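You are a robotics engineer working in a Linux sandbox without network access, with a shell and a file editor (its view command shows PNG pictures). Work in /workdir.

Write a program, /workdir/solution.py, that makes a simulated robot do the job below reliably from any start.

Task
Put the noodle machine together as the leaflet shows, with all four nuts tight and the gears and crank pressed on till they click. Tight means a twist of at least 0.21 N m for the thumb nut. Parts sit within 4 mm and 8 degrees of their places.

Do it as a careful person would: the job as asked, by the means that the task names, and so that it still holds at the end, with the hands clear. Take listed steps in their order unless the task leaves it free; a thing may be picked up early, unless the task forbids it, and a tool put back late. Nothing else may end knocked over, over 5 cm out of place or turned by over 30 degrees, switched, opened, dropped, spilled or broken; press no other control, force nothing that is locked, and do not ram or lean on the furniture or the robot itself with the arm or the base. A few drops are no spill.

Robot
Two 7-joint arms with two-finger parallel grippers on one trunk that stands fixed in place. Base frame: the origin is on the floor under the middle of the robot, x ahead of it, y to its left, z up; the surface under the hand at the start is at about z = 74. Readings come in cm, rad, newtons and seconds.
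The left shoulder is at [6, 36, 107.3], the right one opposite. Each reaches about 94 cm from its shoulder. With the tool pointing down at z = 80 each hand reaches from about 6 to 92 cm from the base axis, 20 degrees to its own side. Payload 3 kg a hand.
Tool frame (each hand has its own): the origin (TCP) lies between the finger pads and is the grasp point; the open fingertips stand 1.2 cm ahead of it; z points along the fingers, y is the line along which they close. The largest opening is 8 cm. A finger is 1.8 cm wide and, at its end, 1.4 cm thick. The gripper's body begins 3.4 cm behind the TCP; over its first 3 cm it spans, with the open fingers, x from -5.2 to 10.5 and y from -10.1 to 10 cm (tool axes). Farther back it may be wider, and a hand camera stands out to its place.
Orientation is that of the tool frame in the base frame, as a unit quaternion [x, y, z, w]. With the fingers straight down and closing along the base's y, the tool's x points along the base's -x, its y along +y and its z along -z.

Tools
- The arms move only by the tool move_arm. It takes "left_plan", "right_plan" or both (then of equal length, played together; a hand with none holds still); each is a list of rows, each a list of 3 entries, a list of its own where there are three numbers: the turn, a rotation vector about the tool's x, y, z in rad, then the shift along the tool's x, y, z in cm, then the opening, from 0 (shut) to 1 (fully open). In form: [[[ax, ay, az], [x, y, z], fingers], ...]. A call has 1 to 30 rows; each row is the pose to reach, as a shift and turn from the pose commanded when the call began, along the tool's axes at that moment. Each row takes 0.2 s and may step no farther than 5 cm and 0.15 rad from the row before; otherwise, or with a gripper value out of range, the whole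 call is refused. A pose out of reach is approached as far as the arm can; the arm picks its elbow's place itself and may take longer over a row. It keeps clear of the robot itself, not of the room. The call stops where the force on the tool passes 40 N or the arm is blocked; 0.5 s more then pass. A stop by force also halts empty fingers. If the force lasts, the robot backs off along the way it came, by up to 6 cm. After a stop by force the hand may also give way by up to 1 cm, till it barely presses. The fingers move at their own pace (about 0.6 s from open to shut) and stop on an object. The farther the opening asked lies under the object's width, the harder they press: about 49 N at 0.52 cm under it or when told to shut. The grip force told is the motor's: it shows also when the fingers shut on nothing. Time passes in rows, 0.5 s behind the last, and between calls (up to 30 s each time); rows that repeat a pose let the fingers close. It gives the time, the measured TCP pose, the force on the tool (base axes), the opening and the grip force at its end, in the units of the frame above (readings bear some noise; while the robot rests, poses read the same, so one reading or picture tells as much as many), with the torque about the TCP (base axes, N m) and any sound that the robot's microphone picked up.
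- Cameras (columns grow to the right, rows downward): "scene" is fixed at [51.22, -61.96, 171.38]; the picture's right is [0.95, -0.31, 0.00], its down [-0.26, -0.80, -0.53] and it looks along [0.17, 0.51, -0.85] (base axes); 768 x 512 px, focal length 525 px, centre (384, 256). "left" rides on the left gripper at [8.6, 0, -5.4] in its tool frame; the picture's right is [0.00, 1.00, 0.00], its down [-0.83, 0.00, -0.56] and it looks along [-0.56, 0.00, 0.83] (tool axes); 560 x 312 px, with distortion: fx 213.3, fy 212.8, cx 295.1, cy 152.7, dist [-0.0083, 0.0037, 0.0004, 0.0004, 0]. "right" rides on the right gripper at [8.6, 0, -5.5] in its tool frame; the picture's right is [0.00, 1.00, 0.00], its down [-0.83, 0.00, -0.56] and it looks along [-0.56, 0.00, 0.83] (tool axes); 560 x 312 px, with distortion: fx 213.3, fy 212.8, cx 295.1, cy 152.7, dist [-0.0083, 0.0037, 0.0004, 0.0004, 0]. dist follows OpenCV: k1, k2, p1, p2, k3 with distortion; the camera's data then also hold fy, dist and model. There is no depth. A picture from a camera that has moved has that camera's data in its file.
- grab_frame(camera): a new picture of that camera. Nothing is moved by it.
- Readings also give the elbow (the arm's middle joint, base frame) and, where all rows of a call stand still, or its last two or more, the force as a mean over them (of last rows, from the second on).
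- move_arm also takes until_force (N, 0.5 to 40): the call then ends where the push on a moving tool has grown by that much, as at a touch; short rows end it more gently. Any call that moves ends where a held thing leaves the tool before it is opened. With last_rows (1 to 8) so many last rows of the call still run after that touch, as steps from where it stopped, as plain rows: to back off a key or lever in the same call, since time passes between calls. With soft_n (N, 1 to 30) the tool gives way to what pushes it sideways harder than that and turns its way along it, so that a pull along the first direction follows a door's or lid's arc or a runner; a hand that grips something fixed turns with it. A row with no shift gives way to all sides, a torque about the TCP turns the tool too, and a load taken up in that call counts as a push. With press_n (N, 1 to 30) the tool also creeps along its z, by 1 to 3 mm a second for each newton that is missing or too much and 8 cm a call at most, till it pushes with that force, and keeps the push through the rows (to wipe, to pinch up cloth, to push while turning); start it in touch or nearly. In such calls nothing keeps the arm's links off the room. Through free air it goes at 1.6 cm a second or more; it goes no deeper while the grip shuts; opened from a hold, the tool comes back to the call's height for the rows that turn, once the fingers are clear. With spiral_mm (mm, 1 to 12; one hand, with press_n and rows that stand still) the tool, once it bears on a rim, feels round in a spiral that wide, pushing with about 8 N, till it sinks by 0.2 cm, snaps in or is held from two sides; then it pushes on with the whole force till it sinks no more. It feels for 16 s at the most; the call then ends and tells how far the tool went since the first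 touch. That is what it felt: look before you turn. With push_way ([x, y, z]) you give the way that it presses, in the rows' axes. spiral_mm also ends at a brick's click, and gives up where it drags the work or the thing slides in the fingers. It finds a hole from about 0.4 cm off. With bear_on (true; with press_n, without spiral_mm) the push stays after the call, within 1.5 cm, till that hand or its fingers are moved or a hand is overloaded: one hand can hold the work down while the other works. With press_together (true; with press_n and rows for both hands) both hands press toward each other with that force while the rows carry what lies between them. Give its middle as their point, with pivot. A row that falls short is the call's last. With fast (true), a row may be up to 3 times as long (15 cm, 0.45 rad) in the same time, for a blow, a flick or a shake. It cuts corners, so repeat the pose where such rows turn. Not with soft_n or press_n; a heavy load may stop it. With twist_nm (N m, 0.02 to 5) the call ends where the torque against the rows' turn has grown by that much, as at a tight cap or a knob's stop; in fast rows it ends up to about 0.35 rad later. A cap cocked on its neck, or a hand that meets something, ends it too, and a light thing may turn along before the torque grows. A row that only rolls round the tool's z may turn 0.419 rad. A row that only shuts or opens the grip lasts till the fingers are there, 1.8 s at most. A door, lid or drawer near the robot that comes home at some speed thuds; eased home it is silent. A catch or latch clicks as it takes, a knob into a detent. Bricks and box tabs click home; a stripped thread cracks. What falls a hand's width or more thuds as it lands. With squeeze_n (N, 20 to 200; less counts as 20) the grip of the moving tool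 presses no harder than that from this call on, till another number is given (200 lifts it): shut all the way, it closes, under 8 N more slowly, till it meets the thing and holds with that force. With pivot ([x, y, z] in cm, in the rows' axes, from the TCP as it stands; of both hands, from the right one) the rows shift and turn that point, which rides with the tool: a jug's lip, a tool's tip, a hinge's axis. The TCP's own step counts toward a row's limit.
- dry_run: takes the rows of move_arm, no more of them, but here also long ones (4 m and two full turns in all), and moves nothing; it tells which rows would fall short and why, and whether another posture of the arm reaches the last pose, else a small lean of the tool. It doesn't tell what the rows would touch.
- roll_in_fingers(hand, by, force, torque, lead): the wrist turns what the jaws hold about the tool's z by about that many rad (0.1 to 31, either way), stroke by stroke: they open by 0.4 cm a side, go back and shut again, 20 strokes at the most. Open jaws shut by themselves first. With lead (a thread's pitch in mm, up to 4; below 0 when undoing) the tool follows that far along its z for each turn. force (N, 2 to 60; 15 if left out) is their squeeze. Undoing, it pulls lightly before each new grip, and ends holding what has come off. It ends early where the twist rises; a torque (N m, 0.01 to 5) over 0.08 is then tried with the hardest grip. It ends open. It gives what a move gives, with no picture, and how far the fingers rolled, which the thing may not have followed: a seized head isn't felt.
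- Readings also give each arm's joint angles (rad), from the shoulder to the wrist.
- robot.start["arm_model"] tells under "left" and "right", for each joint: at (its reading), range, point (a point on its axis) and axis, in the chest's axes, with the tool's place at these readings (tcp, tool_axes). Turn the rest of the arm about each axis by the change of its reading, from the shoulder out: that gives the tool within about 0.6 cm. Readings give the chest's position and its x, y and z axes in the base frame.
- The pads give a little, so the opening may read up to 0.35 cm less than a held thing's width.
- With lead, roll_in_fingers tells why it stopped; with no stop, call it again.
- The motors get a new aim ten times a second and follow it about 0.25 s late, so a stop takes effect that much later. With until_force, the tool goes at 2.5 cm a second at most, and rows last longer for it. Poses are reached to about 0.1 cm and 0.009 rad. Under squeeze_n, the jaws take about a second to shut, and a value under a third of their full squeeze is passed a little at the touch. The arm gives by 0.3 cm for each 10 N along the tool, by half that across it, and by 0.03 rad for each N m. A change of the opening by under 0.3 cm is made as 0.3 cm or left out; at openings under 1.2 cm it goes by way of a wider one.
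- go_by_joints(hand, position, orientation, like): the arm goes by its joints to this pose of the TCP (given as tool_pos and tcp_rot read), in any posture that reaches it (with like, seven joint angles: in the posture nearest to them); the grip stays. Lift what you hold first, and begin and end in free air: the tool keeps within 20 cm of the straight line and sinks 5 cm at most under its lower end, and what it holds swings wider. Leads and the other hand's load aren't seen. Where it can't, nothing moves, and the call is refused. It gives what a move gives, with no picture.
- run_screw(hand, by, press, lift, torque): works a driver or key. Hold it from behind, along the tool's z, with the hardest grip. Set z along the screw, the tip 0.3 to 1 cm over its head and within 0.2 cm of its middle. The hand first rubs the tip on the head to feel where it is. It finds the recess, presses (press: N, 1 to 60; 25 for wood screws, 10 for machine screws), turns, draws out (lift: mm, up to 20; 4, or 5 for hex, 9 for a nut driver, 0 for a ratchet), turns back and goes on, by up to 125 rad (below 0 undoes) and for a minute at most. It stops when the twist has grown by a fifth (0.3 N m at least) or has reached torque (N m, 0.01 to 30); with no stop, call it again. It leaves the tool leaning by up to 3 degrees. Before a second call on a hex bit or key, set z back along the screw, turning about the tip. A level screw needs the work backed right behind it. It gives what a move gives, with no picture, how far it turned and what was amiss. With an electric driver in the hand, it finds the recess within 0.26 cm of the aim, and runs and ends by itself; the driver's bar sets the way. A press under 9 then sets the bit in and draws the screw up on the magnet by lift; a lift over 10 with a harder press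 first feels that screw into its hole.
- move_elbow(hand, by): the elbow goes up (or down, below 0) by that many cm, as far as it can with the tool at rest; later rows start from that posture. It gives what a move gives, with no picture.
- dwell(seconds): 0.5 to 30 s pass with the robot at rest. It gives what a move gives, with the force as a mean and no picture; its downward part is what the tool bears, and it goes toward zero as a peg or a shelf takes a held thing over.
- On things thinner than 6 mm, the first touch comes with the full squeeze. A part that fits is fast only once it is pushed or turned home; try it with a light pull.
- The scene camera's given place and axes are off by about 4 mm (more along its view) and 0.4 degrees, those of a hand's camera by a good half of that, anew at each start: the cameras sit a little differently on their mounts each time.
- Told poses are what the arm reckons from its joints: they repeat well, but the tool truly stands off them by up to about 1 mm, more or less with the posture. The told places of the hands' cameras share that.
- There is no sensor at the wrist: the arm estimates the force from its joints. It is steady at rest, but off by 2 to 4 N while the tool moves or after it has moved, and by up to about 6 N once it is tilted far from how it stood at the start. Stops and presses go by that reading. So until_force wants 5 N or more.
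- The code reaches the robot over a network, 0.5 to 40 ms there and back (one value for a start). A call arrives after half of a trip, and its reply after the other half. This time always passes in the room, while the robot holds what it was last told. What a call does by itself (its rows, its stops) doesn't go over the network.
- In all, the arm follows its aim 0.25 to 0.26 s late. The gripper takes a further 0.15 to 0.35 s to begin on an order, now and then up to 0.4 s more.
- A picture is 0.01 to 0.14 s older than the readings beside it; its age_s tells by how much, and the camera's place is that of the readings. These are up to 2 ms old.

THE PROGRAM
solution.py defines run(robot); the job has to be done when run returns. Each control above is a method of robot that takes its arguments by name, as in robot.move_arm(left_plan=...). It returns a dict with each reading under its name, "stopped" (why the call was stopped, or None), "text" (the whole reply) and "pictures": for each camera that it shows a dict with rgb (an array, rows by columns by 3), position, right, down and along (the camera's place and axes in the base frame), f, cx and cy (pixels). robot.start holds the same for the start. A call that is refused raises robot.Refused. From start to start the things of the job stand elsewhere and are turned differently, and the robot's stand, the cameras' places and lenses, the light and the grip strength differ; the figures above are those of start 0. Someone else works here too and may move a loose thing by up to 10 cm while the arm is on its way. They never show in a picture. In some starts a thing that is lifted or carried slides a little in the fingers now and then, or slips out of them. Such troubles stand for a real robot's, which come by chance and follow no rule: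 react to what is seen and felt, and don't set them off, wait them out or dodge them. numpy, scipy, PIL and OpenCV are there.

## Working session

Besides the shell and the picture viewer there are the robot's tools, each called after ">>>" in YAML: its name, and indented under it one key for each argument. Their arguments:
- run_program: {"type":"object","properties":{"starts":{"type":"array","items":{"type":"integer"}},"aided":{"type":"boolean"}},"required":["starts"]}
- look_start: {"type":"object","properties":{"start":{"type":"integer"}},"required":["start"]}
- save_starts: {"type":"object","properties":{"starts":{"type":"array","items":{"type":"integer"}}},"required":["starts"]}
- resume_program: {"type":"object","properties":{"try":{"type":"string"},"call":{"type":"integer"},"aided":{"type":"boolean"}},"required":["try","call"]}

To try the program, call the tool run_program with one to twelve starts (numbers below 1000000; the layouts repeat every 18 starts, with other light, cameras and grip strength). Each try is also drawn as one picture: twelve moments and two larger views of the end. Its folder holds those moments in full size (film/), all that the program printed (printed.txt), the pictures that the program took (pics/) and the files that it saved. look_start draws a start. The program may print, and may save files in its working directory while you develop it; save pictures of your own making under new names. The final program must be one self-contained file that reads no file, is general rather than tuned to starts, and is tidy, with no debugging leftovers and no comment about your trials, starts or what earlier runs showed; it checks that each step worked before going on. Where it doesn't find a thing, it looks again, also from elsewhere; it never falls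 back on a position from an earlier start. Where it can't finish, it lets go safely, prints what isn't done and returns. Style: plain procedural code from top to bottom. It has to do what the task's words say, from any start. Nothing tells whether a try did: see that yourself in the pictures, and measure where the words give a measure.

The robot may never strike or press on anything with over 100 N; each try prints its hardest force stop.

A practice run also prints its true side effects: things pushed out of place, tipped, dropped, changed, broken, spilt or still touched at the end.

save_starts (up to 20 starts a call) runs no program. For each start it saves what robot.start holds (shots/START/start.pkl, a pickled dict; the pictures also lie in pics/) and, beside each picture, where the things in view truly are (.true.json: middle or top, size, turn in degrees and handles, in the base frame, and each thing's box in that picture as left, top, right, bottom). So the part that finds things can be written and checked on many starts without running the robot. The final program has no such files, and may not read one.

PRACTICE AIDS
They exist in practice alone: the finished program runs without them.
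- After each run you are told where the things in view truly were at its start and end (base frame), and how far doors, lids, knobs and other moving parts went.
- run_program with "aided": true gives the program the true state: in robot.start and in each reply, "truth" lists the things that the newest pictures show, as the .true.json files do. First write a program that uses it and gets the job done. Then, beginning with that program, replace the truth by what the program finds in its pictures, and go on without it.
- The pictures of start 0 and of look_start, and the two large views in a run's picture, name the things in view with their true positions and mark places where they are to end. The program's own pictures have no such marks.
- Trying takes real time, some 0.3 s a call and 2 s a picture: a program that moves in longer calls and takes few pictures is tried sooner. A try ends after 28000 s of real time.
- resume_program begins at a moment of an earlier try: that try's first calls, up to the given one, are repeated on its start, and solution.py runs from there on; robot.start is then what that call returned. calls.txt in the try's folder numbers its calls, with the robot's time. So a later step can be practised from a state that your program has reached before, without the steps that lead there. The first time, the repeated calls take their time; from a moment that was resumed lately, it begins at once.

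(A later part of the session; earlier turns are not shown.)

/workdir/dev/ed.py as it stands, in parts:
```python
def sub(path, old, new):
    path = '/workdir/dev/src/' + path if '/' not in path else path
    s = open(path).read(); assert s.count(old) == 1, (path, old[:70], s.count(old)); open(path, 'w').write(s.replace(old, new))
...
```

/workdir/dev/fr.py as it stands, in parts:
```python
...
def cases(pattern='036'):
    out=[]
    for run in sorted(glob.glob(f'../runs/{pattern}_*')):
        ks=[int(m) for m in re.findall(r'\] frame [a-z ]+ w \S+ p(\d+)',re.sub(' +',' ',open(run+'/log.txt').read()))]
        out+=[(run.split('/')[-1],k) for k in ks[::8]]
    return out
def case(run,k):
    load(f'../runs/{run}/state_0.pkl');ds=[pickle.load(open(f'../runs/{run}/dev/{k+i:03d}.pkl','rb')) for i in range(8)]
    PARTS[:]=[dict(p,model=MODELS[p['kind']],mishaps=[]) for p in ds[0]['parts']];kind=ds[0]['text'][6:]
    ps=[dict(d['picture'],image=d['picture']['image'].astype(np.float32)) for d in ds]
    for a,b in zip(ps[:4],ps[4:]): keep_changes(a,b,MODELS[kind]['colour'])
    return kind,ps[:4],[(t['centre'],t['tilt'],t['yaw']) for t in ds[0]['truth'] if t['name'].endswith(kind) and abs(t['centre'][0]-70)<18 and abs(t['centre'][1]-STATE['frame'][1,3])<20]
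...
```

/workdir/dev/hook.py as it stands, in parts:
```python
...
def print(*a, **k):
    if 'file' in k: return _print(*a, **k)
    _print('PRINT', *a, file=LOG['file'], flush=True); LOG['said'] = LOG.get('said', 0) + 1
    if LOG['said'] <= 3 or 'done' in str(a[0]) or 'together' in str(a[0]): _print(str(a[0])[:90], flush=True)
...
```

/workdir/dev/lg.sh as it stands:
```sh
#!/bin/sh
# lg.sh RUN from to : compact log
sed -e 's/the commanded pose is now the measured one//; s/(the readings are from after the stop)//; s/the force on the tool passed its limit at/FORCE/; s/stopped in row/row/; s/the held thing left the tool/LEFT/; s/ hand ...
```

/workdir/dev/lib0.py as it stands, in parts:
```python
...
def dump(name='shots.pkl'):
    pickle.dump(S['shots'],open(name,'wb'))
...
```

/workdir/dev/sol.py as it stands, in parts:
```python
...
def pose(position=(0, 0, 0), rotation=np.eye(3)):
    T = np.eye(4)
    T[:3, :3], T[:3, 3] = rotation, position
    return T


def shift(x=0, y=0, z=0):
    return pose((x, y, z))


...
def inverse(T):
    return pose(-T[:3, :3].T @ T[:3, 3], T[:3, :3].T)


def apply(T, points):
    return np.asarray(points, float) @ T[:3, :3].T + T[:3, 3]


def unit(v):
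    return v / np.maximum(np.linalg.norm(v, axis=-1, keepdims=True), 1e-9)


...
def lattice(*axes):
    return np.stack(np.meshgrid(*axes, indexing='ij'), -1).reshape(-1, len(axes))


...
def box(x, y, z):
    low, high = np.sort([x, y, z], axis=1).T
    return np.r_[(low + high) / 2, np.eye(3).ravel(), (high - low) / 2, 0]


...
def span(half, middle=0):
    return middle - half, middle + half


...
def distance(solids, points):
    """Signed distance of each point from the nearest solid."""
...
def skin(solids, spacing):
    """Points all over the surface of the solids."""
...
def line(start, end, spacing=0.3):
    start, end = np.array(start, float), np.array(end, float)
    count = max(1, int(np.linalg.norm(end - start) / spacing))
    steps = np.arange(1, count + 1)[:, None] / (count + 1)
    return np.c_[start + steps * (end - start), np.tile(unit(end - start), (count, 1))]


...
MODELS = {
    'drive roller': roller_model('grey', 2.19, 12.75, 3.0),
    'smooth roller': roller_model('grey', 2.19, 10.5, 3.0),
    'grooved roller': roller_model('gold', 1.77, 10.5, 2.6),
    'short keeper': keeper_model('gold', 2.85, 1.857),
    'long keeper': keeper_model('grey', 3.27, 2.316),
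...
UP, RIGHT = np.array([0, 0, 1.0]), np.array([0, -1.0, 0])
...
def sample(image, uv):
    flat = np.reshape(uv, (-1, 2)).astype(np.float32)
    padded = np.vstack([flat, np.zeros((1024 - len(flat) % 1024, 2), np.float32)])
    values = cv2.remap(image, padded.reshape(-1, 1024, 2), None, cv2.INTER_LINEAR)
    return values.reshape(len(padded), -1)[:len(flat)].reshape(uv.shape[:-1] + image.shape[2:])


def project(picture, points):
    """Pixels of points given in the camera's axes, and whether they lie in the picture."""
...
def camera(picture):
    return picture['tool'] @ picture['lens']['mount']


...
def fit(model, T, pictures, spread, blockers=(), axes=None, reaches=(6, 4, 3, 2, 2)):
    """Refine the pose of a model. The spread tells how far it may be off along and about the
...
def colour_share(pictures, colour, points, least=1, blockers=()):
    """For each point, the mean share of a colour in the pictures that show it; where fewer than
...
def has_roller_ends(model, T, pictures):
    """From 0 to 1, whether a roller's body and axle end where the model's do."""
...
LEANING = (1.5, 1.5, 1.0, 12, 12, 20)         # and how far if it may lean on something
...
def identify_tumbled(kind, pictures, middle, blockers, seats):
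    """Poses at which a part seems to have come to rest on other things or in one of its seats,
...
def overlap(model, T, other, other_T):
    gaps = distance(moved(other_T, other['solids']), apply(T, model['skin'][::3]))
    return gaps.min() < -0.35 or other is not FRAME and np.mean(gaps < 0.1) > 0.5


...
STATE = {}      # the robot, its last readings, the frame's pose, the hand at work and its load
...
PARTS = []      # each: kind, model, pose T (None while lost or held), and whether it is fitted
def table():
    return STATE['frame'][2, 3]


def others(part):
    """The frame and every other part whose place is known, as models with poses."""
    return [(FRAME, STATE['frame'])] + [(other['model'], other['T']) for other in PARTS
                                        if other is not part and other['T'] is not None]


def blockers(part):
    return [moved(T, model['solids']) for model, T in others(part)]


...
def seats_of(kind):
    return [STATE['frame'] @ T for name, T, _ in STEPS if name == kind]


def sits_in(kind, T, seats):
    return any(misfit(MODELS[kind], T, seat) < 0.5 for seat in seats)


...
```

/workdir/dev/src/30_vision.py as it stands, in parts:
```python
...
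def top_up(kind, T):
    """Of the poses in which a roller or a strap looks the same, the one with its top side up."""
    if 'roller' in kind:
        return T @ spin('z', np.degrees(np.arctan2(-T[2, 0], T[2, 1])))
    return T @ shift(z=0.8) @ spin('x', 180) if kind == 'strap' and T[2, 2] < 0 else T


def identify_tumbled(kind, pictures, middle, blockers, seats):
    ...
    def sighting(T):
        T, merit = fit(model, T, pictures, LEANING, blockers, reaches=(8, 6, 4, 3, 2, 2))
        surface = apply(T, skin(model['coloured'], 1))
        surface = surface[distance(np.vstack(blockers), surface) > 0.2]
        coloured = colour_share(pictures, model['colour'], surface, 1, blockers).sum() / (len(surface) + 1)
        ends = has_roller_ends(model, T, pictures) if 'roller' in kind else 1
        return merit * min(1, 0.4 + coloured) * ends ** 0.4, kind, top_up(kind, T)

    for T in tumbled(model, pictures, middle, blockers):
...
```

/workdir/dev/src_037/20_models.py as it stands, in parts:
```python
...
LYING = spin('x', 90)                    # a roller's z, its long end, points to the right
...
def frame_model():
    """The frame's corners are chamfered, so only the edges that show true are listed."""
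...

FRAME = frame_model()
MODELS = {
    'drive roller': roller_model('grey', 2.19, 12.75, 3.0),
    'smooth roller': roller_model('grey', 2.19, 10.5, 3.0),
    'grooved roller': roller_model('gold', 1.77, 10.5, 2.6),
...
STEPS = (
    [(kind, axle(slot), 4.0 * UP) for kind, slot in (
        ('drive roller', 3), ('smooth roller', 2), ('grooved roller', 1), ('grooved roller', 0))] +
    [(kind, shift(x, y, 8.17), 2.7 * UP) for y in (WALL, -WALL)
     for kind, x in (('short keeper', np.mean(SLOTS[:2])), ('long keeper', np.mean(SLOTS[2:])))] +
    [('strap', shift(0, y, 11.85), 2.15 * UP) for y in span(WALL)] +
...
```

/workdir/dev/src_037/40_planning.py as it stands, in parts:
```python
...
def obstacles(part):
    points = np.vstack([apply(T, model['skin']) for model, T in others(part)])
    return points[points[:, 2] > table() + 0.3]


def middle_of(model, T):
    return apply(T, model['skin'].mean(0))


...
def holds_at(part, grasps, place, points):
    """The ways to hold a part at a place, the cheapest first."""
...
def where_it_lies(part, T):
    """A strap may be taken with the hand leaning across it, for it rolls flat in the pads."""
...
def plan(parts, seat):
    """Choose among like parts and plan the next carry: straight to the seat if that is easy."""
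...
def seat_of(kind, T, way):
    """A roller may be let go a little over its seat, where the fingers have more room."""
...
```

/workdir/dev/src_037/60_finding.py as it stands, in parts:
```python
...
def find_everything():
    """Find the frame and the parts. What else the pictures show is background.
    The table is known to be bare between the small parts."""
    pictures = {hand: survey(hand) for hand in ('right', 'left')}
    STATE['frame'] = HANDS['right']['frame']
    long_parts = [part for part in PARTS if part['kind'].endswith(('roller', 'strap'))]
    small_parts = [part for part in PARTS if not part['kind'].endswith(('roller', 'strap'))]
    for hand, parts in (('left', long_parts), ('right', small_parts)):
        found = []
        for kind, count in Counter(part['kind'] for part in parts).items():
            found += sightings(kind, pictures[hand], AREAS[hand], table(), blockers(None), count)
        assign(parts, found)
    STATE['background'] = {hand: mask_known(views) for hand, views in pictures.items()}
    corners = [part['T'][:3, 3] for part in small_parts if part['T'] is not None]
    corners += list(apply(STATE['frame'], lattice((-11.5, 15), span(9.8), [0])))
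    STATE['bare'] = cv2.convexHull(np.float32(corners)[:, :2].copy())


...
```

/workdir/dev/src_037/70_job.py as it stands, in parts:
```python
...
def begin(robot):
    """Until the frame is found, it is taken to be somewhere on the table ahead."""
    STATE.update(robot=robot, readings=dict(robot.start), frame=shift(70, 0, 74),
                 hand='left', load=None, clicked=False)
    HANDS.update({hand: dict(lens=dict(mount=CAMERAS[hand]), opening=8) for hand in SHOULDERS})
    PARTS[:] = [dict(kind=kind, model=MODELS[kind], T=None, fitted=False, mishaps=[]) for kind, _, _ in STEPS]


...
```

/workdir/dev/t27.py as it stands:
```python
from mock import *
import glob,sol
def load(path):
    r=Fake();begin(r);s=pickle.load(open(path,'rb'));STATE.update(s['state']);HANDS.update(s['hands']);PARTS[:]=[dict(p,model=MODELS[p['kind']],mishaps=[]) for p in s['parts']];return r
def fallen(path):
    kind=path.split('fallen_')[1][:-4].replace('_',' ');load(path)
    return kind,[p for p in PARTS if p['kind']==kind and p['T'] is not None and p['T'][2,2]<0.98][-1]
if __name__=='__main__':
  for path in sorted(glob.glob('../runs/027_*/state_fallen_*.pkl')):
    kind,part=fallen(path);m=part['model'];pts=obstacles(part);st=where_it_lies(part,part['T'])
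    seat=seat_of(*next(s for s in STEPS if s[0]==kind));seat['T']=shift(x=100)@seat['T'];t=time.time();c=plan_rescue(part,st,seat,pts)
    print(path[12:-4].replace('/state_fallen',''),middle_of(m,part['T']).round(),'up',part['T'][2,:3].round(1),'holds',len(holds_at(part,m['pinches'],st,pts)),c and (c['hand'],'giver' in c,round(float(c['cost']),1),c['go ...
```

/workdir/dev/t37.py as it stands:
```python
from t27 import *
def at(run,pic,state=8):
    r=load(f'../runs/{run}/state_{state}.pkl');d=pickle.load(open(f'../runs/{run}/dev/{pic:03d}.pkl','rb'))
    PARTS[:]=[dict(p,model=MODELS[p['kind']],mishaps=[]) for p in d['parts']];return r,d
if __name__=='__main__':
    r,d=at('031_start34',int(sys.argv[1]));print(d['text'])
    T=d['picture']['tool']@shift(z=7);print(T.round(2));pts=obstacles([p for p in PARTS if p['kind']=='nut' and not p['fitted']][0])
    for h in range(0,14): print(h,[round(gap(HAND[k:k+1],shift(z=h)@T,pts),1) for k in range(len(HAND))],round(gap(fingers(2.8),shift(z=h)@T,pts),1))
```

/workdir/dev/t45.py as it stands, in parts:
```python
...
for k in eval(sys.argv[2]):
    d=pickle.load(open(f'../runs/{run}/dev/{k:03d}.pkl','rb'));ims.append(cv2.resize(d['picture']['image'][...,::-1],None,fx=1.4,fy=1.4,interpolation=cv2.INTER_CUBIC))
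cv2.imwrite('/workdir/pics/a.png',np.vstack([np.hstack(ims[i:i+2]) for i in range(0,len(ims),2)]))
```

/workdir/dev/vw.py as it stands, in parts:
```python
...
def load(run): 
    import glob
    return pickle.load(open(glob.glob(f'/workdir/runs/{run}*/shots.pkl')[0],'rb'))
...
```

```bash
cd /workdir/dev; grep -E "^(28[2-7]|30[4-6]|32[4-6]) " ../runs/037_start115/joints.txt | cut -c1-70; echo;  grep -E "^(14[6-9]|15[01]|16[6-9]|18[4-8]) " ../runs/037_start116/joints.txt | cut -c1-70; sh lg.sh 037_start116 "^.145 " "^.191" 120 | grep -v -e search -e inspect
```

```text
282 left [ 71.88  16.76  83.31 164.24  10.79   1.33] [-0.63  1.13  1.0
284 left [ 72.01  15.87  79.98 164.85  10.49   0.83] [-0.57  1.17  1. 
285 left [ 72.07  15.27  77.82 164.96  10.5    1.  ] [-0.53  1.2   0.9
286 left [ 72.01  15.95  80.26 164.85  10.49   0.83] [-0.57  1.16  1. 
287 left [ 71.95  16.31  81.68 164.85  10.49   0.83] [-0.59  1.14  1.0
304 left [ 72.    15.85  79.92 164.82  10.67   1.  ] [-0.58  1.19  1.0
305 left [ 72.1   15.31  77.84 164.86  10.32   1.  ] [-0.55  1.22  0.9
306 left [ 72.03  15.98  80.2  164.75  10.15   1.16] [-0.58  1.18  1.0
324 left [ 71.98  15.85  79.99 164.72  10.49   0.83] [-0.59  1.2   1.0
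325 left [ 72.05  15.26  77.86 164.72  10.33   1.67] [-0.56  1.24  1. 
326 left [ 71.94  15.95  80.19 164.61  10.32   1.66] [-0.6   1.2   1.0

146 left [  62.18   26.56   83.36 -124.94  -98.09   21.64] [-0.44  0.7
148 left [  60.76   26.95   80.13 -125.29  -97.63   21.64] [-0.46  0.8
149 left [  59.65   27.27   77.43 -125.6   -97.75   21.02] [-0.46  0.8
150 left [  60.63   27.05   79.69 -125.52  -97.68   21.  ] [-0.46  0.8
151 left [  61.23   26.87   81.08 -125.52  -97.68   21.  ] [-0.45  0.8
166 left [ 57.51  27.75  80.12 125.54  97.53  21.49] [-0.59  0.58  0.5
167 left [ 58.8   27.39  77.44 125.2   98.18  21.49] [-0.57  0.68  0.5
168 left [ 57.78  27.63  79.7  125.04  98.18  21.49] [-0.58  0.59  0.5
169 left [ 57.2   27.78  81.06 125.04  98.18  21.49] [-0.59  0.54  0.5
185 left [ 59.17  27.22  80.51 141.54 110.65  -0.36] [-0.85  0.8   0.9
186 left [  59.09   27.3    77.02 -141.57 -110.99   -0.  ] [-0.79  0.8
187 left [  59.09   27.31   77.02 -141.57 -110.99   -0.  ] [-0.79  0.8
188 left [  59.06   27.29   79.99 -141.57 -110.99   -0.  ] [-0.84  0.8
[145 297s] seat grooved roller 0.49 [-0.04 0.05 0.03 1.36 -0.04 0.] w 4.03 p31
== state 3 at call 145 cpu 29
[145 297s] plan grooved roller left 3.2 False True [62.72 -2.04 82.62 107.34 107.23 33.83] w 4.03 
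[147 303s] close grooved roller 0.74 [0.03 0.04 -0.1 0.03 0.04 0.] w 4.55 p32
PRINT grooved roller: the fingers met something on their way in
[163 333s] spotted grooved roller 0.58 [58.92 26.36 76.58 89.23 -10.97 -11.02] w 8.01 
[163 333s] plan grooved roller left 3.3 False True [62.72 -2.04 82.62 107.34 107.23 33.83] w 8.01 
[165 342s] close grooved roller 0.68 [-0.01 0.01 0.05 0.06 0.02 0.] w 4.5 p39
PRINT grooved roller: the fingers met something on their way in
[182 372s] spotted grooved roller 0.65 [58.9 26.32 76.61 89.47 -10.92 -10.93] w 8.01 
[182 372s] plan grooved roller left 4.1 False True [62.72 -2.04 82.62 107.34 107.23 33.83] w 8.01 
[184 378s] close grooved roller 0.67 [-0.01 0. 0.01 0.06 0. -0.] w 4.5 p46
[187 385s] gripped 40.2 [0.02 -0.05 -0. 0.09 0.06 -0.11] w 3.56 
 [191] move_arm [64.28 4.55 91.53] [1.4 -1.8 -0.6] 7.98 heard: thud
== DROPPED grooved roller at [64.28 4.55 91.53]
PRINT grooved roller: dev drop
[201 412s] frame grooved roller w 7.98 p47
[201 412s] frame grooved roller w 7.98 p48
[201 412s] frame grooved roller w 7.98 p49
[201 412s] frame grooved roller w 7.98 p50
[201 412s] frame grooved roller w 7.98 p51
[201 412s] frame grooved roller w 7.98 p52
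[201 412s] frame grooved roller w 7.98 p53
[201 412s] frame grooved roller w 7.98 p54
 [217] go_by_joints [52.02 53.99 108.06] [0.1 -0.2 2.7] 7.98 UNWOUND
PRINT a grooved roller is not to be found
[234 479s] frame grooved roller w 7.98 p64
[234 479s] frame grooved roller w 7.98 p65
[234 479s] frame grooved roller w 7.98 p66
[234 479s] frame grooved roller w 7.98 p67
[234 479s] frame grooved roller w 7.98 p68
[234 479s] frame grooved roller w 7.98 p69
[234 479s] frame grooved roller w 7.98 p70
[234 479s] frame grooved roller w 7.98 p71
PRINT a grooved roller is not to be found
[266 547s] frame grooved roller w 7.98 p81
[266 547s] frame grooved roller w 7.98 p82
[266 547s] frame grooved roller w 7.98 p83
[266 547s] frame grooved roller w 7.98 p84
[266 547s] frame grooved roller w 7.98 p85
[266 547s] frame grooved roller w 7.98 p86
[266 547s] frame grooved roller w 7.98 p87
[266 547s] frame grooved roller w 7.98 p88
PRINT a grooved roller is not to be found
== GAVE UP grooved roller [('grooved roller', [63.1, 50.9, 1.8], 90), ('grooved roller', [66.7, -4.1, 81.5], 90), ('smoo
PRINT not done: fit a short keeper, fit a long keeper, fit a short keeper, fit a long keeper, fit a strap, fit a strap, 
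```

```bash
cd /workdir/dev; cat > t46.py <<'E'
from t37 import *
run='037_start115';load(f'../runs/{run}/state_0.pkl')
R=[p['T'] for p in PARTS if 'roller' in p['kind']];print([T[:3,3].round(2) for T in R])
c=np.mean([T[:3,3] for T in R],0);ax=unit(np.mean([T[:3,2] for T in R],0));B=pose((c[0],c[1],table()),np.c_[np.cross(-ax,UP),-ax,UP]);print(B.round(2))
print([apply(inverse(B),T[:3,3]).round(2) for T in R])
ims=[]
for k,h in ((84,0.8),(86,0.8),(84,1.8),(86,1.8)):
    p=pickle.load(open(f'../runs/{run}/dev/{k:03d}.pkl','rb'))['picture'];p['image']=p['image'].astype(np.float32)
    g=lattice(np.arange(10,-10,-0.05),np.arange(-16,16,0.05));P=apply(B,np.c_[g[:,1],g[:,0],np.full(len(g),h)])
    uv,v=project(p,apply(inverse(camera(p)),P));im=np.clip(sample(p['image'],uv).reshape(400,640,3)*1.3,0,255).astype(np.uint8)[...,::-1].copy()
    for x in range(-16,16,2): cv2.line(im,((x+16)*20,0),((x+16)*20,8),(0,255,255));cv2.putText(im,str(x),((x+16)*20-5,20),0,.35,(0,255,255))
    for y in range(-10,10,2): cv2.line(im,(0,(10-y)*20),(8,(10-y)*20),(0,255,255));cv2.putText(im,str(y),(10,(10-y)*20+4),0,.35,(0,255,255))
    ims.append(im)
cv2.imwrite('/workdir/pics/a.png',np.vstack([np.hstack(ims[:2]),np.hstack(ims[2:])]))
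E
python3 t46.py
```

```text
[array([79.08, 24.51, 76.98]), array([72.33, 23.76, 76.99]), array([58.8 , 22.32, 76.57]), array([65.58, 23.07, 76.57])]
[[ 0.99 -0.11  0.   68.95]
 [ 0.11  0.99  0.   23.42]
 [-0.   -0.    1.   73.98]
 [ 0.    0.    0.    1.  ]]
[array([10.2 , -0.04,  3.  ]), array([ 3.4 , -0.03,  3.01]), array([-10.21,   0.04,   2.59]), array([-3.38,  0.03,  2.59])]
```

View /workdir/pics/a.png

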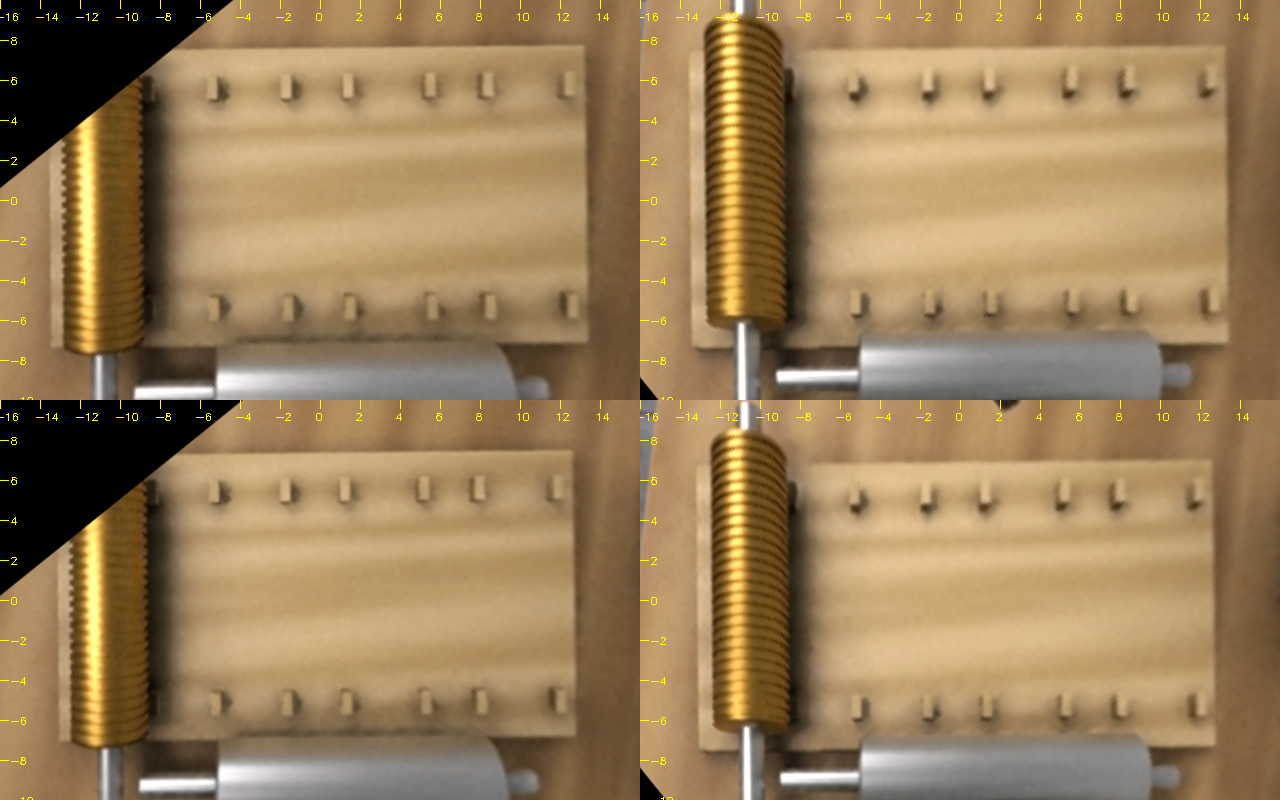

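```bash
cd /workdir/dev; python3 - <<'E'
from fr import *
for i,c in enumerate(cases('037')):
    d=pickle.load(open(f'../runs/{c[0]}/dev/{c[1]:03d}.pkl','rb'));print(i,c,d['text'],end=' | ')
E
OMP_NUM_THREADS=1 python3 fr.py "[0,1]" 037_start106;  cp ../pics/a.png ../pics/b.png; OMP_NUM_THREADS=1 python3 fr.py "[1,2]" 037_start109; python3 -c "
import cv2,numpy as np
cv2.imwrite('/workdir/pics/a.png',np.vstack([cv2.imread('/workdir/pics/b.png'),cv2.imread('/workdir/pics/a.png')[:405]]))"
```

```text
0 ('037_start106', 8) frame grooved roller | 1 ('037_start106', 44) frame grooved roller | 2 ('037_start106', 79) frame grooved roller | 3 ('037_start106', 117) frame grooved roller | 4 ('037_start106', 152) frame grooved roller | 5 ('037_start106', 187) frame grooved roller | 6 ('037_start107', 28) frame short keeper | 7 ('037_start107', 43) frame long keeper | 8 ('037_start107', 52) frame strap | 9 ('037_start107', 65) frame strap | 10 ('037_start107', 76) frame nut | 11 ('037_start107', 87) frame nut | 12 ('037_start107', 119) frame nut | 13 ('037_start107', 127) frame nut | 14 ('037_start107', 135) frame nut | 15 ('037_start107', 155) frame nut | 16 ('037_start107', 163) frame nut | 17 ('037_start107', 213) frame nut | 18 ('037_start108', 2) frame drive roller | 19 ('037_start108', 14) frame smooth roller | 20 ('037_start108', 41) frame grooved roller | 21 ('037_start108', 58) frame grooved roller | 22 ('037_start108', 75) frame grooved roller | 23 ('037_start109', 2) frame drive roller | 24 ('037_start109', 14) frame smooth roller | 25 ('037_start109', 31) frame smooth roller | 26 ('037_start109', 48) frame smooth roller | 27 ('037_start115', 2) frame drive roller | 28 ('037_start115', 11) frame smooth roller | 29 ('037_start116', 8) frame grooved roller | 30 ('037_start116',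 47) frame grooved roller | 31 ('037_start116', 64) frame grooved roller | 32 ('037_start116', 81) frame grooved roller | Traceback (most recent call last):
  File "/workdir/dev/fr.py", line 35, in <module>
    cv2.imwrite('/workdir/pics/a.png',np.vstack(rows))
                                      ~~~~~~~~~^^^^^^
    return _nx.concatenate(arrs, 0, dtype=dtype, casting=casting)
           ~~~~~~~~~~~~~~~^^^^^^^^^^^^^^^^^^^^^^^^^^^^^^^^^^^^^^^
ValueError: need at least one array to concatenate
Traceback (most recent call last):
  File "/workdir/dev/fr.py", line 35, in <module>
    cv2.imwrite('/workdir/pics/a.png',np.vstack(rows))
                                      ~~~~~~~~~^^^^^^
ValueError: need at least one array to concatenate
```

View /workdir/pics/a.png

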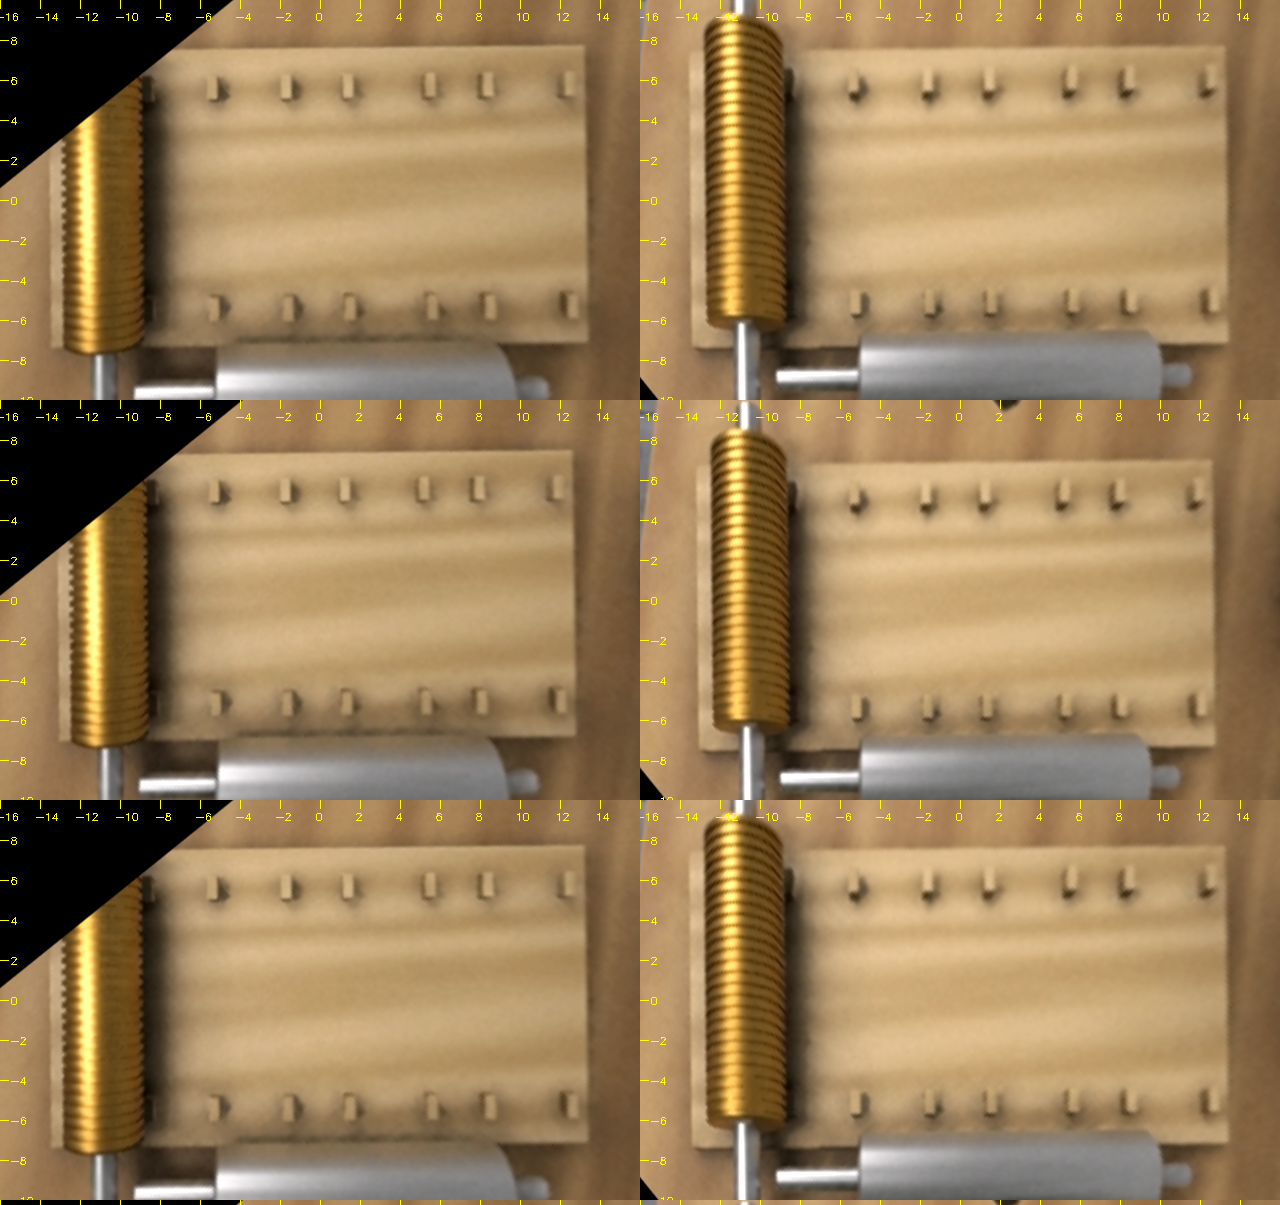

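```bash
cd /workdir/dev; OMP_NUM_THREADS=1 python3 fr.py "[0,1,24]" 037
```

```text
0 ('037_start106', 8) grooved roller [([67.4, 10.4, 81.3], 44, -54.0)] 8s
     0.30 edge 0.66 col 0.35 [67.3 10.7 80.9] [-0.02 -0.69  0.72] 
     0.23 edge 0.52 col 0.36 [67.3 12.3 79.2] [ 0.02  0.7  -0.72] 
     0.23 edge 0.58 col 0.35 [67.3 11.1 80.5] [-0.01 -0.69  0.72] 
1 ('037_start106', 44) grooved roller [([70.6, 11.3, 79.9], 56, -68.0), ([64.6, -2.3, 81.9], 131, -17.0)] 9s
     0.34 edge 0.61 col 0.44 [64.7 -1.3 82.7] [0.13 0.75 0.65] 
     0.33 edge 0.60 col 0.44 [64.6 -1.6 82.5] [0.13 0.75 0.65] 
     0.32 edge 0.66 col 0.44 [64.6 -1.9 82.2] [-0.13 -0.75 -0.65] 
24 ('037_start109', 14) smooth roller [([71.2, -2.3, 82.0], 132, 52.0)] 9s
     0.23 edge 0.59 col 0.50 [71.3 -1.9 82.4] [-0.   -0.74 -0.67] 
     0.20 edge 0.47 col 0.53 [71.6 -1.7 82.4] [ 0.04 -0.73 -0.68] 
     0.17 edge 0.50 col 0.50 [71.3 -1.4 82.8] [-0.01  0.74  0.67] 
```

View /workdir/pics/a.png

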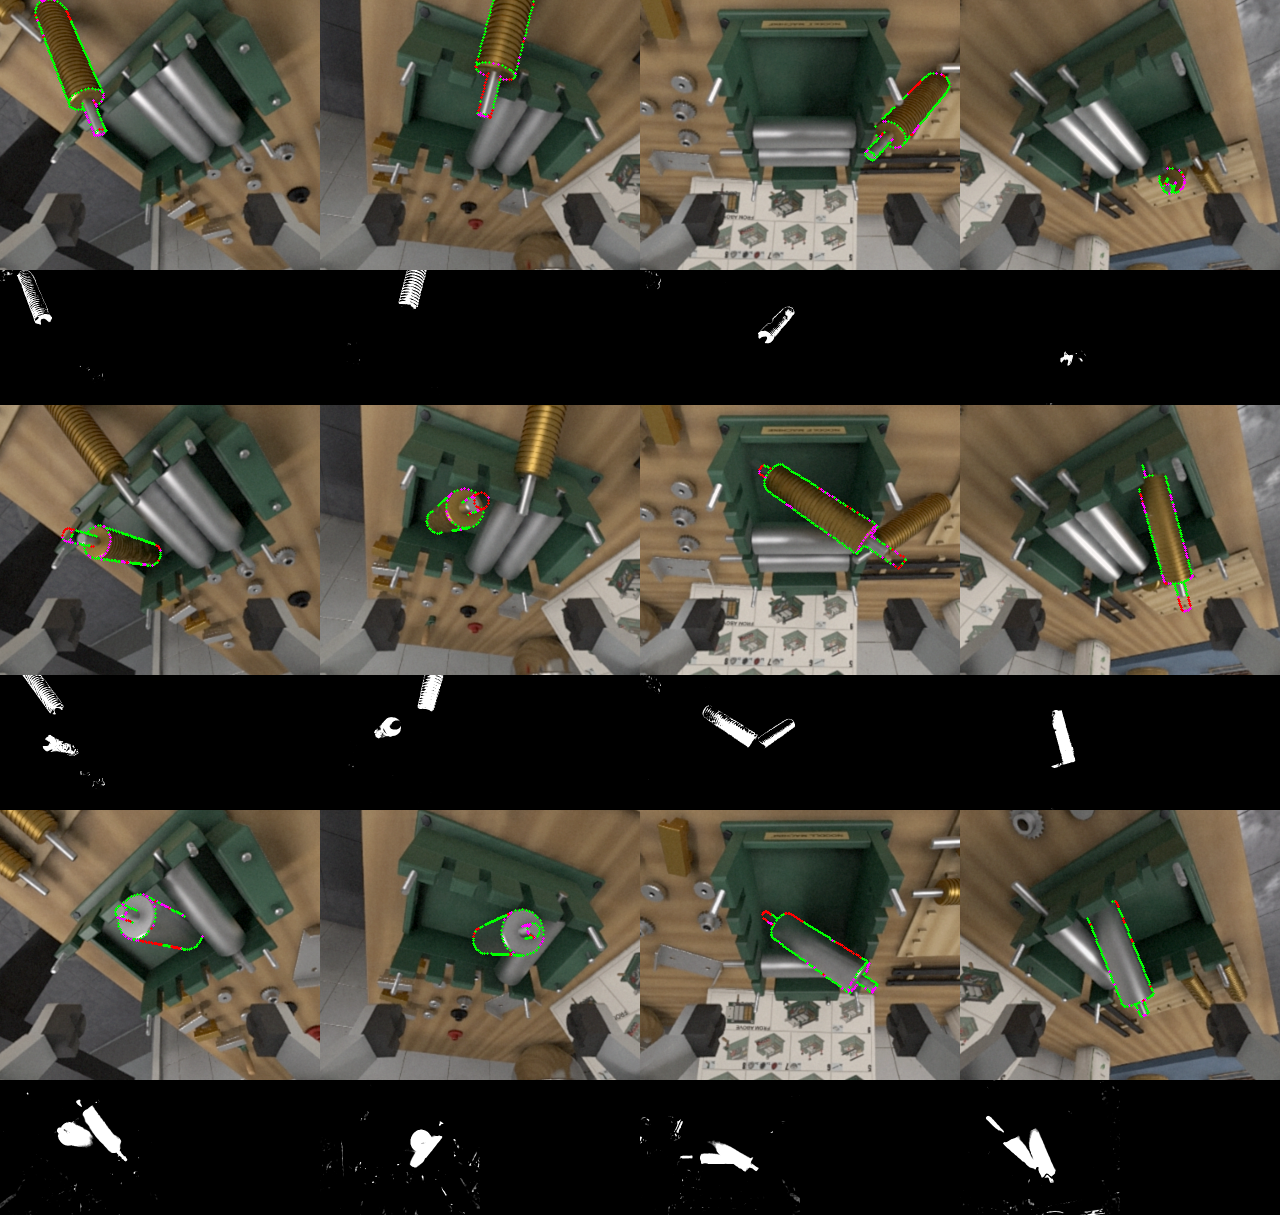

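```bash
cd /workdir/dev; cat > t47.py <<'E'
from fr import *
import sol
C=cases('036')+cases('037');out={}
for i,c in enumerate(C):
    if i%2!=int(sys.argv[1]): continue
    if 'roller' not in pickle.load(open(f'../runs/{c[0]}/dev/{c[1]:03d}.pkl','rb'))['text']: continue
    kind,ps,truth=case(*c);m=MODELS[kind];B=blockers(None)
    f=identify_tumbled(kind,ps,STATE['frame'][:3,3],B,seats_of(kind));rows=[]
    for merit,_,T in f:
        if any(overlap(m,T,*o) for o in others(None)[sits_in(kind,T,seats_of(kind)):]): continue
        edge=fit(m,T,ps,LEANING,B,reaches=(2,))[1]
        s=apply(T,skin(m['coloured'],1));s=s[distance(np.vstack(B),s)>0.2];col=colour_share(ps,m['colour'],s,1,B).sum()/(len(s)+1)
        mid=apply(T,(0,0,(m['skin'][:,2].max()-8.68)/2))
        rows.append(dict(T=T,merit=merit,edge=edge,col=col,ends=has_roller_ends(m,T,ps),err=min([np.linalg.norm(mid-t[0]) for t in truth]+[99])))
    out[c]=(kind,truth,rows)
pickle.dump(out,open(f'rc{sys.argv[1]}.pkl','wb'))
E
for k in 0 1; do OMP_NUM_THREADS=1 python3 t47.py $k & done; wait; cat > t48.py <<'E'
import pickle
D={**pickle.load(open('rc0.pkl','rb')),**pickle.load(open('rc1.pkl','rb'))}
for c,(kind,truth,rows) in sorted(D.items()):
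    s=f"{c[0][:3]}_{c[0][9:]} {c[1]:3d} {kind[:3]} "
    if not rows: print(s,'none');continue
    for key in (lambda r:r['merit'],lambda r:r['edge']*min(1,.4+r['col']),lambda r:r['edge']*min(1,.6+r['col'])*(.85+.15*r['ends']),lambda r:-r['err']):
        r=max(rows,key=key);s+=f"| {key(r):5.2f} e{r['edge']:.2f} c{r['col']:.2f} n{r['ends']:.2f} err{r['err']:4.1f} "
    print(s)
E
python3 t48.py
```

```text
036_110   7 smo |  0.68 e0.74 c0.71 n0.79 err 0.1 |  0.74 e0.74 c0.71 n0.79 err 0.1 |  0.72 e0.74 c0.71 n0.79 err 0.1 | -0.06 e0.58 c0.73 n0.40 err 0.1 
036_111   8 gro |  0.58 e0.73 c0.45 n0.80 err 0.1 |  0.62 e0.73 c0.45 n0.80 err 0.1 |  0.71 e0.73 c0.45 n0.80 err 0.1 | -0.07 e0.73 c0.45 n0.79 err 0.1 
036_112   5 smo |  0.33 e0.57 c0.57 n0.26 err 1.8 |  0.62 e0.63 c0.58 n0.17 err 0.1 |  0.55 e0.63 c0.58 n0.17 err 0.1 | -0.07 e0.63 c0.58 n0.17 err 0.1 
036_112  22 smo |  0.31 e0.57 c0.56 n0.24 err 1.9 |  0.60 e0.62 c0.57 n0.17 err 0.1 |  0.54 e0.62 c0.57 n0.17 err 0.1 | -0.12 e0.62 c0.57 n0.17 err 0.1 
036_112  39 smo |  0.33 e0.59 c0.57 n0.26 err 1.9 |  0.63 e0.65 c0.57 n0.18 err 0.1 |  0.57 e0.65 c0.57 n0.18 err 0.1 | -0.11 e0.65 c0.57 n0.18 err 0.1 
036_113   5 smo |  0.67 e0.72 c0.72 n0.81 err 0.0 |  0.72 e0.72 c0.72 n0.81 err 0.0 |  0.70 e0.72 c0.72 n0.81 err 0.0 | -0.02 e0.69 c0.71 n0.83 err 0.0 
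036_113  20 gro |  0.50 e0.66 c0.59 n0.50 err 0.0 |  0.66 e0.66 c0.59 n0.50 err 0.0 |  0.62 e0.67 c0.59 n0.51 err 0.0 | -0.04 e0.66 c0.59 n0.50 err 0.0 
036_114   2 dri |  0.47 e0.74 c0.52 n0.40 err 0.1 |  0.68 e0.74 c0.52 n0.35 err 0.2 |  0.67 e0.74 c0.52 n0.40 err 0.1 | -0.13 e0.74 c0.52 n0.40 err 0.1 
036_114  32 smo |  0.71 e0.77 c0.73 n0.79 err 0.1 |  0.78 e0.78 c0.74 n0.79 err 0.1 |  0.75 e0.78 c0.74 n0.79 err 0.1 | -0.05 e0.77 c0.73 n0.79 err 0.1 
036_118   8 gro |  0.55 e0.68 c0.56 n0.64 err 0.2 |  0.65 e0.68 c0.56 n0.63 err 0.2 |  0.65 e0.68 c0.56 n0.63 err 0.2 | -0.16 e0.68 c0.56 n0.64 err 0.2 
037_106   8 gro |  0.30 e0.66 c0.40 n0.23 err 0.1 |  0.53 e0.66 c0.40 n0.23 err 0.1 |  0.58 e0.66 c0.40 n0.23 err 0.1 | -0.13 e0.66 c0.40 n0.23 err 0.1 
037_106  44 gro |  0.34 e0.61 c0.44 n0.35 err 1.8 |  0.56 e0.66 c0.44 n0.25 err 0.1 |  0.59 e0.66 c0.44 n0.25 err 0.1 | -0.11 e0.54 c0.45 n0.22 err 0.1 
037_106  79 gro |  0.24 e0.65 c0.44 n0.13 err 0.3 |  0.55 e0.65 c0.44 n0.13 err 0.3 |  0.57 e0.65 c0.44 n0.13 err 0.3 | -0.11 e0.65 c0.41 n0.08 err 0.1 
037_106 117 gro |  0.24 e0.64 c0.44 n0.13 err 0.3 |  0.54 e0.64 c0.44 n0.13 err 0.3 |  0.55 e0.64 c0.44 n0.13 err 0.3 | -0.17 e0.64 c0.41 n0.09 err 0.2 
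037_106 152 gro |  0.22 e0.45 c0.43 n0.26 err 1.0 |  0.49 e0.63 c0.38 n0.13 err 0.1 |  0.54 e0.63 c0.38 n0.13 err 0.1 | -0.13 e0.63 c0.38 n0.13 err 0.1 
037_106 187 gro |  0.25 e0.57 c0.46 n0.19 err 0.6 |  0.54 e0.65 c0.43 n0.09 err 0.2 |  0.56 e0.65 c0.43 n0.09 err 0.2 | -0.16 e0.61 c0.43 n0.11 err 0.2 
037_108   2 dri |  0.68 e0.73 c0.66 n0.79 err 0.1 |  0.73 e0.73 c0.66 n0.79 err 0.1 |  0.71 e0.73 c0.66 n0.79 err 0.1 | -0.06 e0.54 c0.65 n0.73 err 0.1 
037_108  14 smo |  0.37 e0.71 c0.54 n0.23 err 0.0 |  0.67 e0.71 c0.54 n0.23 err 0.0 |  0.63 e0.71 c0.54 n0.23 err 0.0 | -0.03 e0.71 c0.54 n0.23 err 0.0 
037_108  41 gro  none
037_108  58 gro  none
037_108  75 gro  none
037_109   2 dri |  0.65 e0.69 c0.69 n0.85 err 0.1 |  0.69 e0.69 c0.69 n0.85 err 0.1 |  0.68 e0.69 c0.69 n0.85 err 0.1 | -0.08 e0.69 c0.69 n0.85 err 0.1 
037_109  14 smo |  0.23 e0.59 c0.50 n0.17 err 0.1 |  0.54 e0.59 c0.50 n0.17 err 0.1 |  0.52 e0.59 c0.50 n0.17 err 0.1 | -0.07 e0.59 c0.50 n0.17 err 0.1 
037_109  31 smo |  0.28 e0.61 c0.48 n0.20 err 0.1 |  0.54 e0.61 c0.48 n0.20 err 0.1 |  0.54 e0.61 c0.48 n0.20 err 0.1 | -0.08 e0.61 c0.48 n0.20 err 0.1 
037_109  48 smo |  0.16 e0.32 c0.52 n0.21 err 2.9 |  0.30 e0.32 c0.52 n0.21 err 2.9 |  0.29 e0.32 c0.52 n0.21 err 2.9 | -2.06 e0.16 c0.37 n0.12 err 2.1 
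037_115   2 dri |  0.68 e0.68 c0.65 n1.00 err 0.1 |  0.69 e0.69 c0.65 n1.00 err 0.1 |  0.68 e0.69 c0.65 n1.00 err 0.1 | -0.09 e0.68 c0.65 n1.00 err 0.1 
037_115  11 smo |  0.23 e0.72 c0.31 n0.13 err 0.1 |  0.51 e0.72 c0.31 n0.13 err 0.1 |  0.57 e0.72 c0.31 n0.13 err 0.1 | -0.13 e0.72 c0.31 n0.13 err 0.1 
037_116   8 gro |  0.39 e0.73 c0.58 n0.22 err 0.1 |  0.71 e0.73 c0.58 n0.22 err 0.1 |  0.64 e0.73 c0.58 n0.22 err 0.1 | -0.08 e0.73 c0.58 n0.21 err 0.1 
037_116  47 gro  none
037_116  64 gro  none
037_116  81 gro  none
```

```bash
cd /workdir/dev; cat > e.py <<'E'
from ed import *
sub('30_vision.py','''        coloured = colour_share(pictures, model['colour'], surface, 1, blockers).sum() / (len(surface) + 1)
        ends = has_roller_ends(model, T, pictures) if 'roller' in kind else 1
        return merit * min(1, 0.4 + coloured) * ends ** 0.4, kind, top_up(kind, T)
''','''        coloured = colour_share(pictures, model['colour'], surface, 1, blockers).sum() / (len(surface) + 1)
        return merit * min(1, 0.4 + coloured), kind, top_up(kind, T)
''')
sub('20_models.py','''FRAME = frame_model()
''','''FRAME = frame_model()
CRADLE = skin(np.array([box(span(3.4), span(7.5), (0, 0.8)),        # the board and chocks under a roller
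                        *(box(span(0.3, x), span(0.5, y), (0.8, 1.7)) for x in span(1.9) for y in span(5.4))]), 0.6)
''')
sub('40_planning.py','''    points = np.vstack([apply(T, model['skin']) for model, T in others(part)])
''','''    points = np.vstack([apply(T, model['skin']) for model, T in others(part)] + STATE['cradles'])
''')
sub('60_finding.py','''    STATE['background'] = {hand''','''    for T in (part['T'] for part in PARTS if 'roller' in part['kind'] and part['T'] is not None):
        STATE['cradles'].append(apply(shift(z=table() - T[2, 3]) @ T @ inverse(LYING), CRADLE))
    STATE['background'] = {hand''')
sub('70_job.py','''hand='left', load=None, clicked=False)''','''cradles=[], hand='left', load=None, clicked=False)''')
E
python3 e.py; sh build.sh; cat mock.py | head -60; cat > t49.py <<'E'
from t37 import *
r,d=at('037_start107',int(sys.argv[1]),13)
nuts=[p for p in PARTS if p['kind']=='nut' and not p['fitted'] and p['T'] is not None]
n=sum(p['fitted'] for p in PARTS);print(n)
seat=seat_of(*STEPS[11])
for p in nuts:
    m=p['model'];pts=obstacles(p);st=where_it_lies(p,p['T'])
    h=holds_at(p,m['pinches'],st,pts)
    print(middle_of(m,p['T']).round(1),p['T'][:3,2].round(2),len(h),[(x['hand'],round(x['cost'],1),x['take'][:3,2].round(2)) for x in h[:4]])
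    c=plan([p],seat);print(c and (c['hand'],c['cost'],'giver' in c))
E
OMP_NUM_THREADS=1 python3 t49.py 135
```

```text
"""mock.py: the job's logic on a perfect fake robot (no vision). usage: mock.py layouts [tips]"""
from ot import *
import sys,sol
LAY={**pickle.load(open('lay0.pkl','rb')),**pickle.load(open('lay1.pkl','rb'))}
class Fake:
    class Refused(Exception): pass
    def __init__(s):
        s.T={'left':shift(65,24,106)@DOWN,'right':shift(51,-22,111)@DOWN};s.w={'left':8,'right':8};s.t=0;s.start=s.out();s.trace=[];s.n=0
    def out(s,text='',stopped=None):
        d=dict(text=text,stopped=stopped,clock=s.t)
        for h,T in s.T.items(): d.update({h+'_tool_pos':T[:3,3],h+'_tcp_rot':Rotation.from_matrix(T[:3,:3]).as_quat(),h+'_grip_width':s.w[h],h+'_finger_force':0,h+'_joint angles':[0]*7})
        return d
    def move_arm(s,left_plan=None,right_plan=None,**o):
        h,rows=('left',left_plan) if left_plan else ('right',right_plan);assert 1<=len(rows)<=30;T0=s.T[h];prev=np.eye(4);s.n+=1
        for r in rows:
            T=nudge(np.r_[r[1],r[0]]);d,a=apart(prev,T);assert d<=5 and a<=8.59,(d,a);prev=T;s.t+=.2
            if slack(h,T0@T)<-.3: print('   SHORT',h,six(T0@T),slack(h,T0@T))
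            s.trace.append((h,T0@T,STATE['load'] is not None))
        s.t+=.5;s.T[h]=T0@prev;w=rows[-1][2]*8
        s.w[h]=w if w>0 else (s.w[h]-PLAY if s.w[h]>PLAY and s.closing.get(h) else s.w[h]);s.closing[h]=w>0
        return s.out('snap' if o.get('press_n',0)>20 else '')
    closing={}
    def dry_run(s,**k): return dict(text='every row is in reach',stopped=None)
    def roll_in_fingers(s,hand,by,lead,torque,force): s.t+=40;s.n+=1;return s.out('fingers rolled: 12.0','twist')
sol.note=lambda text,T=None,*a: LOGS.append(text+(f' {T[:2,3].round()}' if T is not None else '')) if text.startswith('plan') and (VERB or 'True' not in text.split()[-1] or 'True' in text.split()[-2]) else None
sol.look=lambda hand:None
def _measure(part,pictures): part['last']=part['T']
sol.measure=_measure;sol.measure_load=lambda hand:True;sol.check_seat=lambda h,p:None
def setup(s):
    r=Fake();begin(r);STATE['frame']=old_frame(s)
    for h in HANDS: HANDS[h]['frame']=STATE['frame']
    PARTS[:]=[dict(kind=k,model=MODELS[k],T=T if 'roller' not in k else pose(T[:3,3])@spin('z',yaw(T))@LYING,fitted=False,merit=.7,mishaps=[]) for q,k,T in LAY[s]]
    pts=np.vstack([p['T'][:2,3] for p in PARTS if 'roller' not in p['kind'] and p['kind']!='strap']+[apply(STATE['frame'],[(x,y,0) for x in(-11.5,15) for y in(-9.8,9.8)])[:,:2]])
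    STATE['bare']=cv2.convexHull(pts.astype(np.float32));return r
VERB=False;LOGS=[]
if __name__=='__main__':
  for s in eval(sys.argv[1]):
    r=setup(s);LOGS[:]=[];t=time.time();sol.find_everything=lambda:None
    assemble();park(STATE['hand'])
    print(s,'cpu',round(time.time()-t),'robot',round(r.t),'calls',r.n,'fitted',sum(p['fitted'] for p in PARTS),LOGS,flush=True)
11
[64.2 -6.4 83.7] [-0.63 -0.05 -0.78] 0 []
None
```

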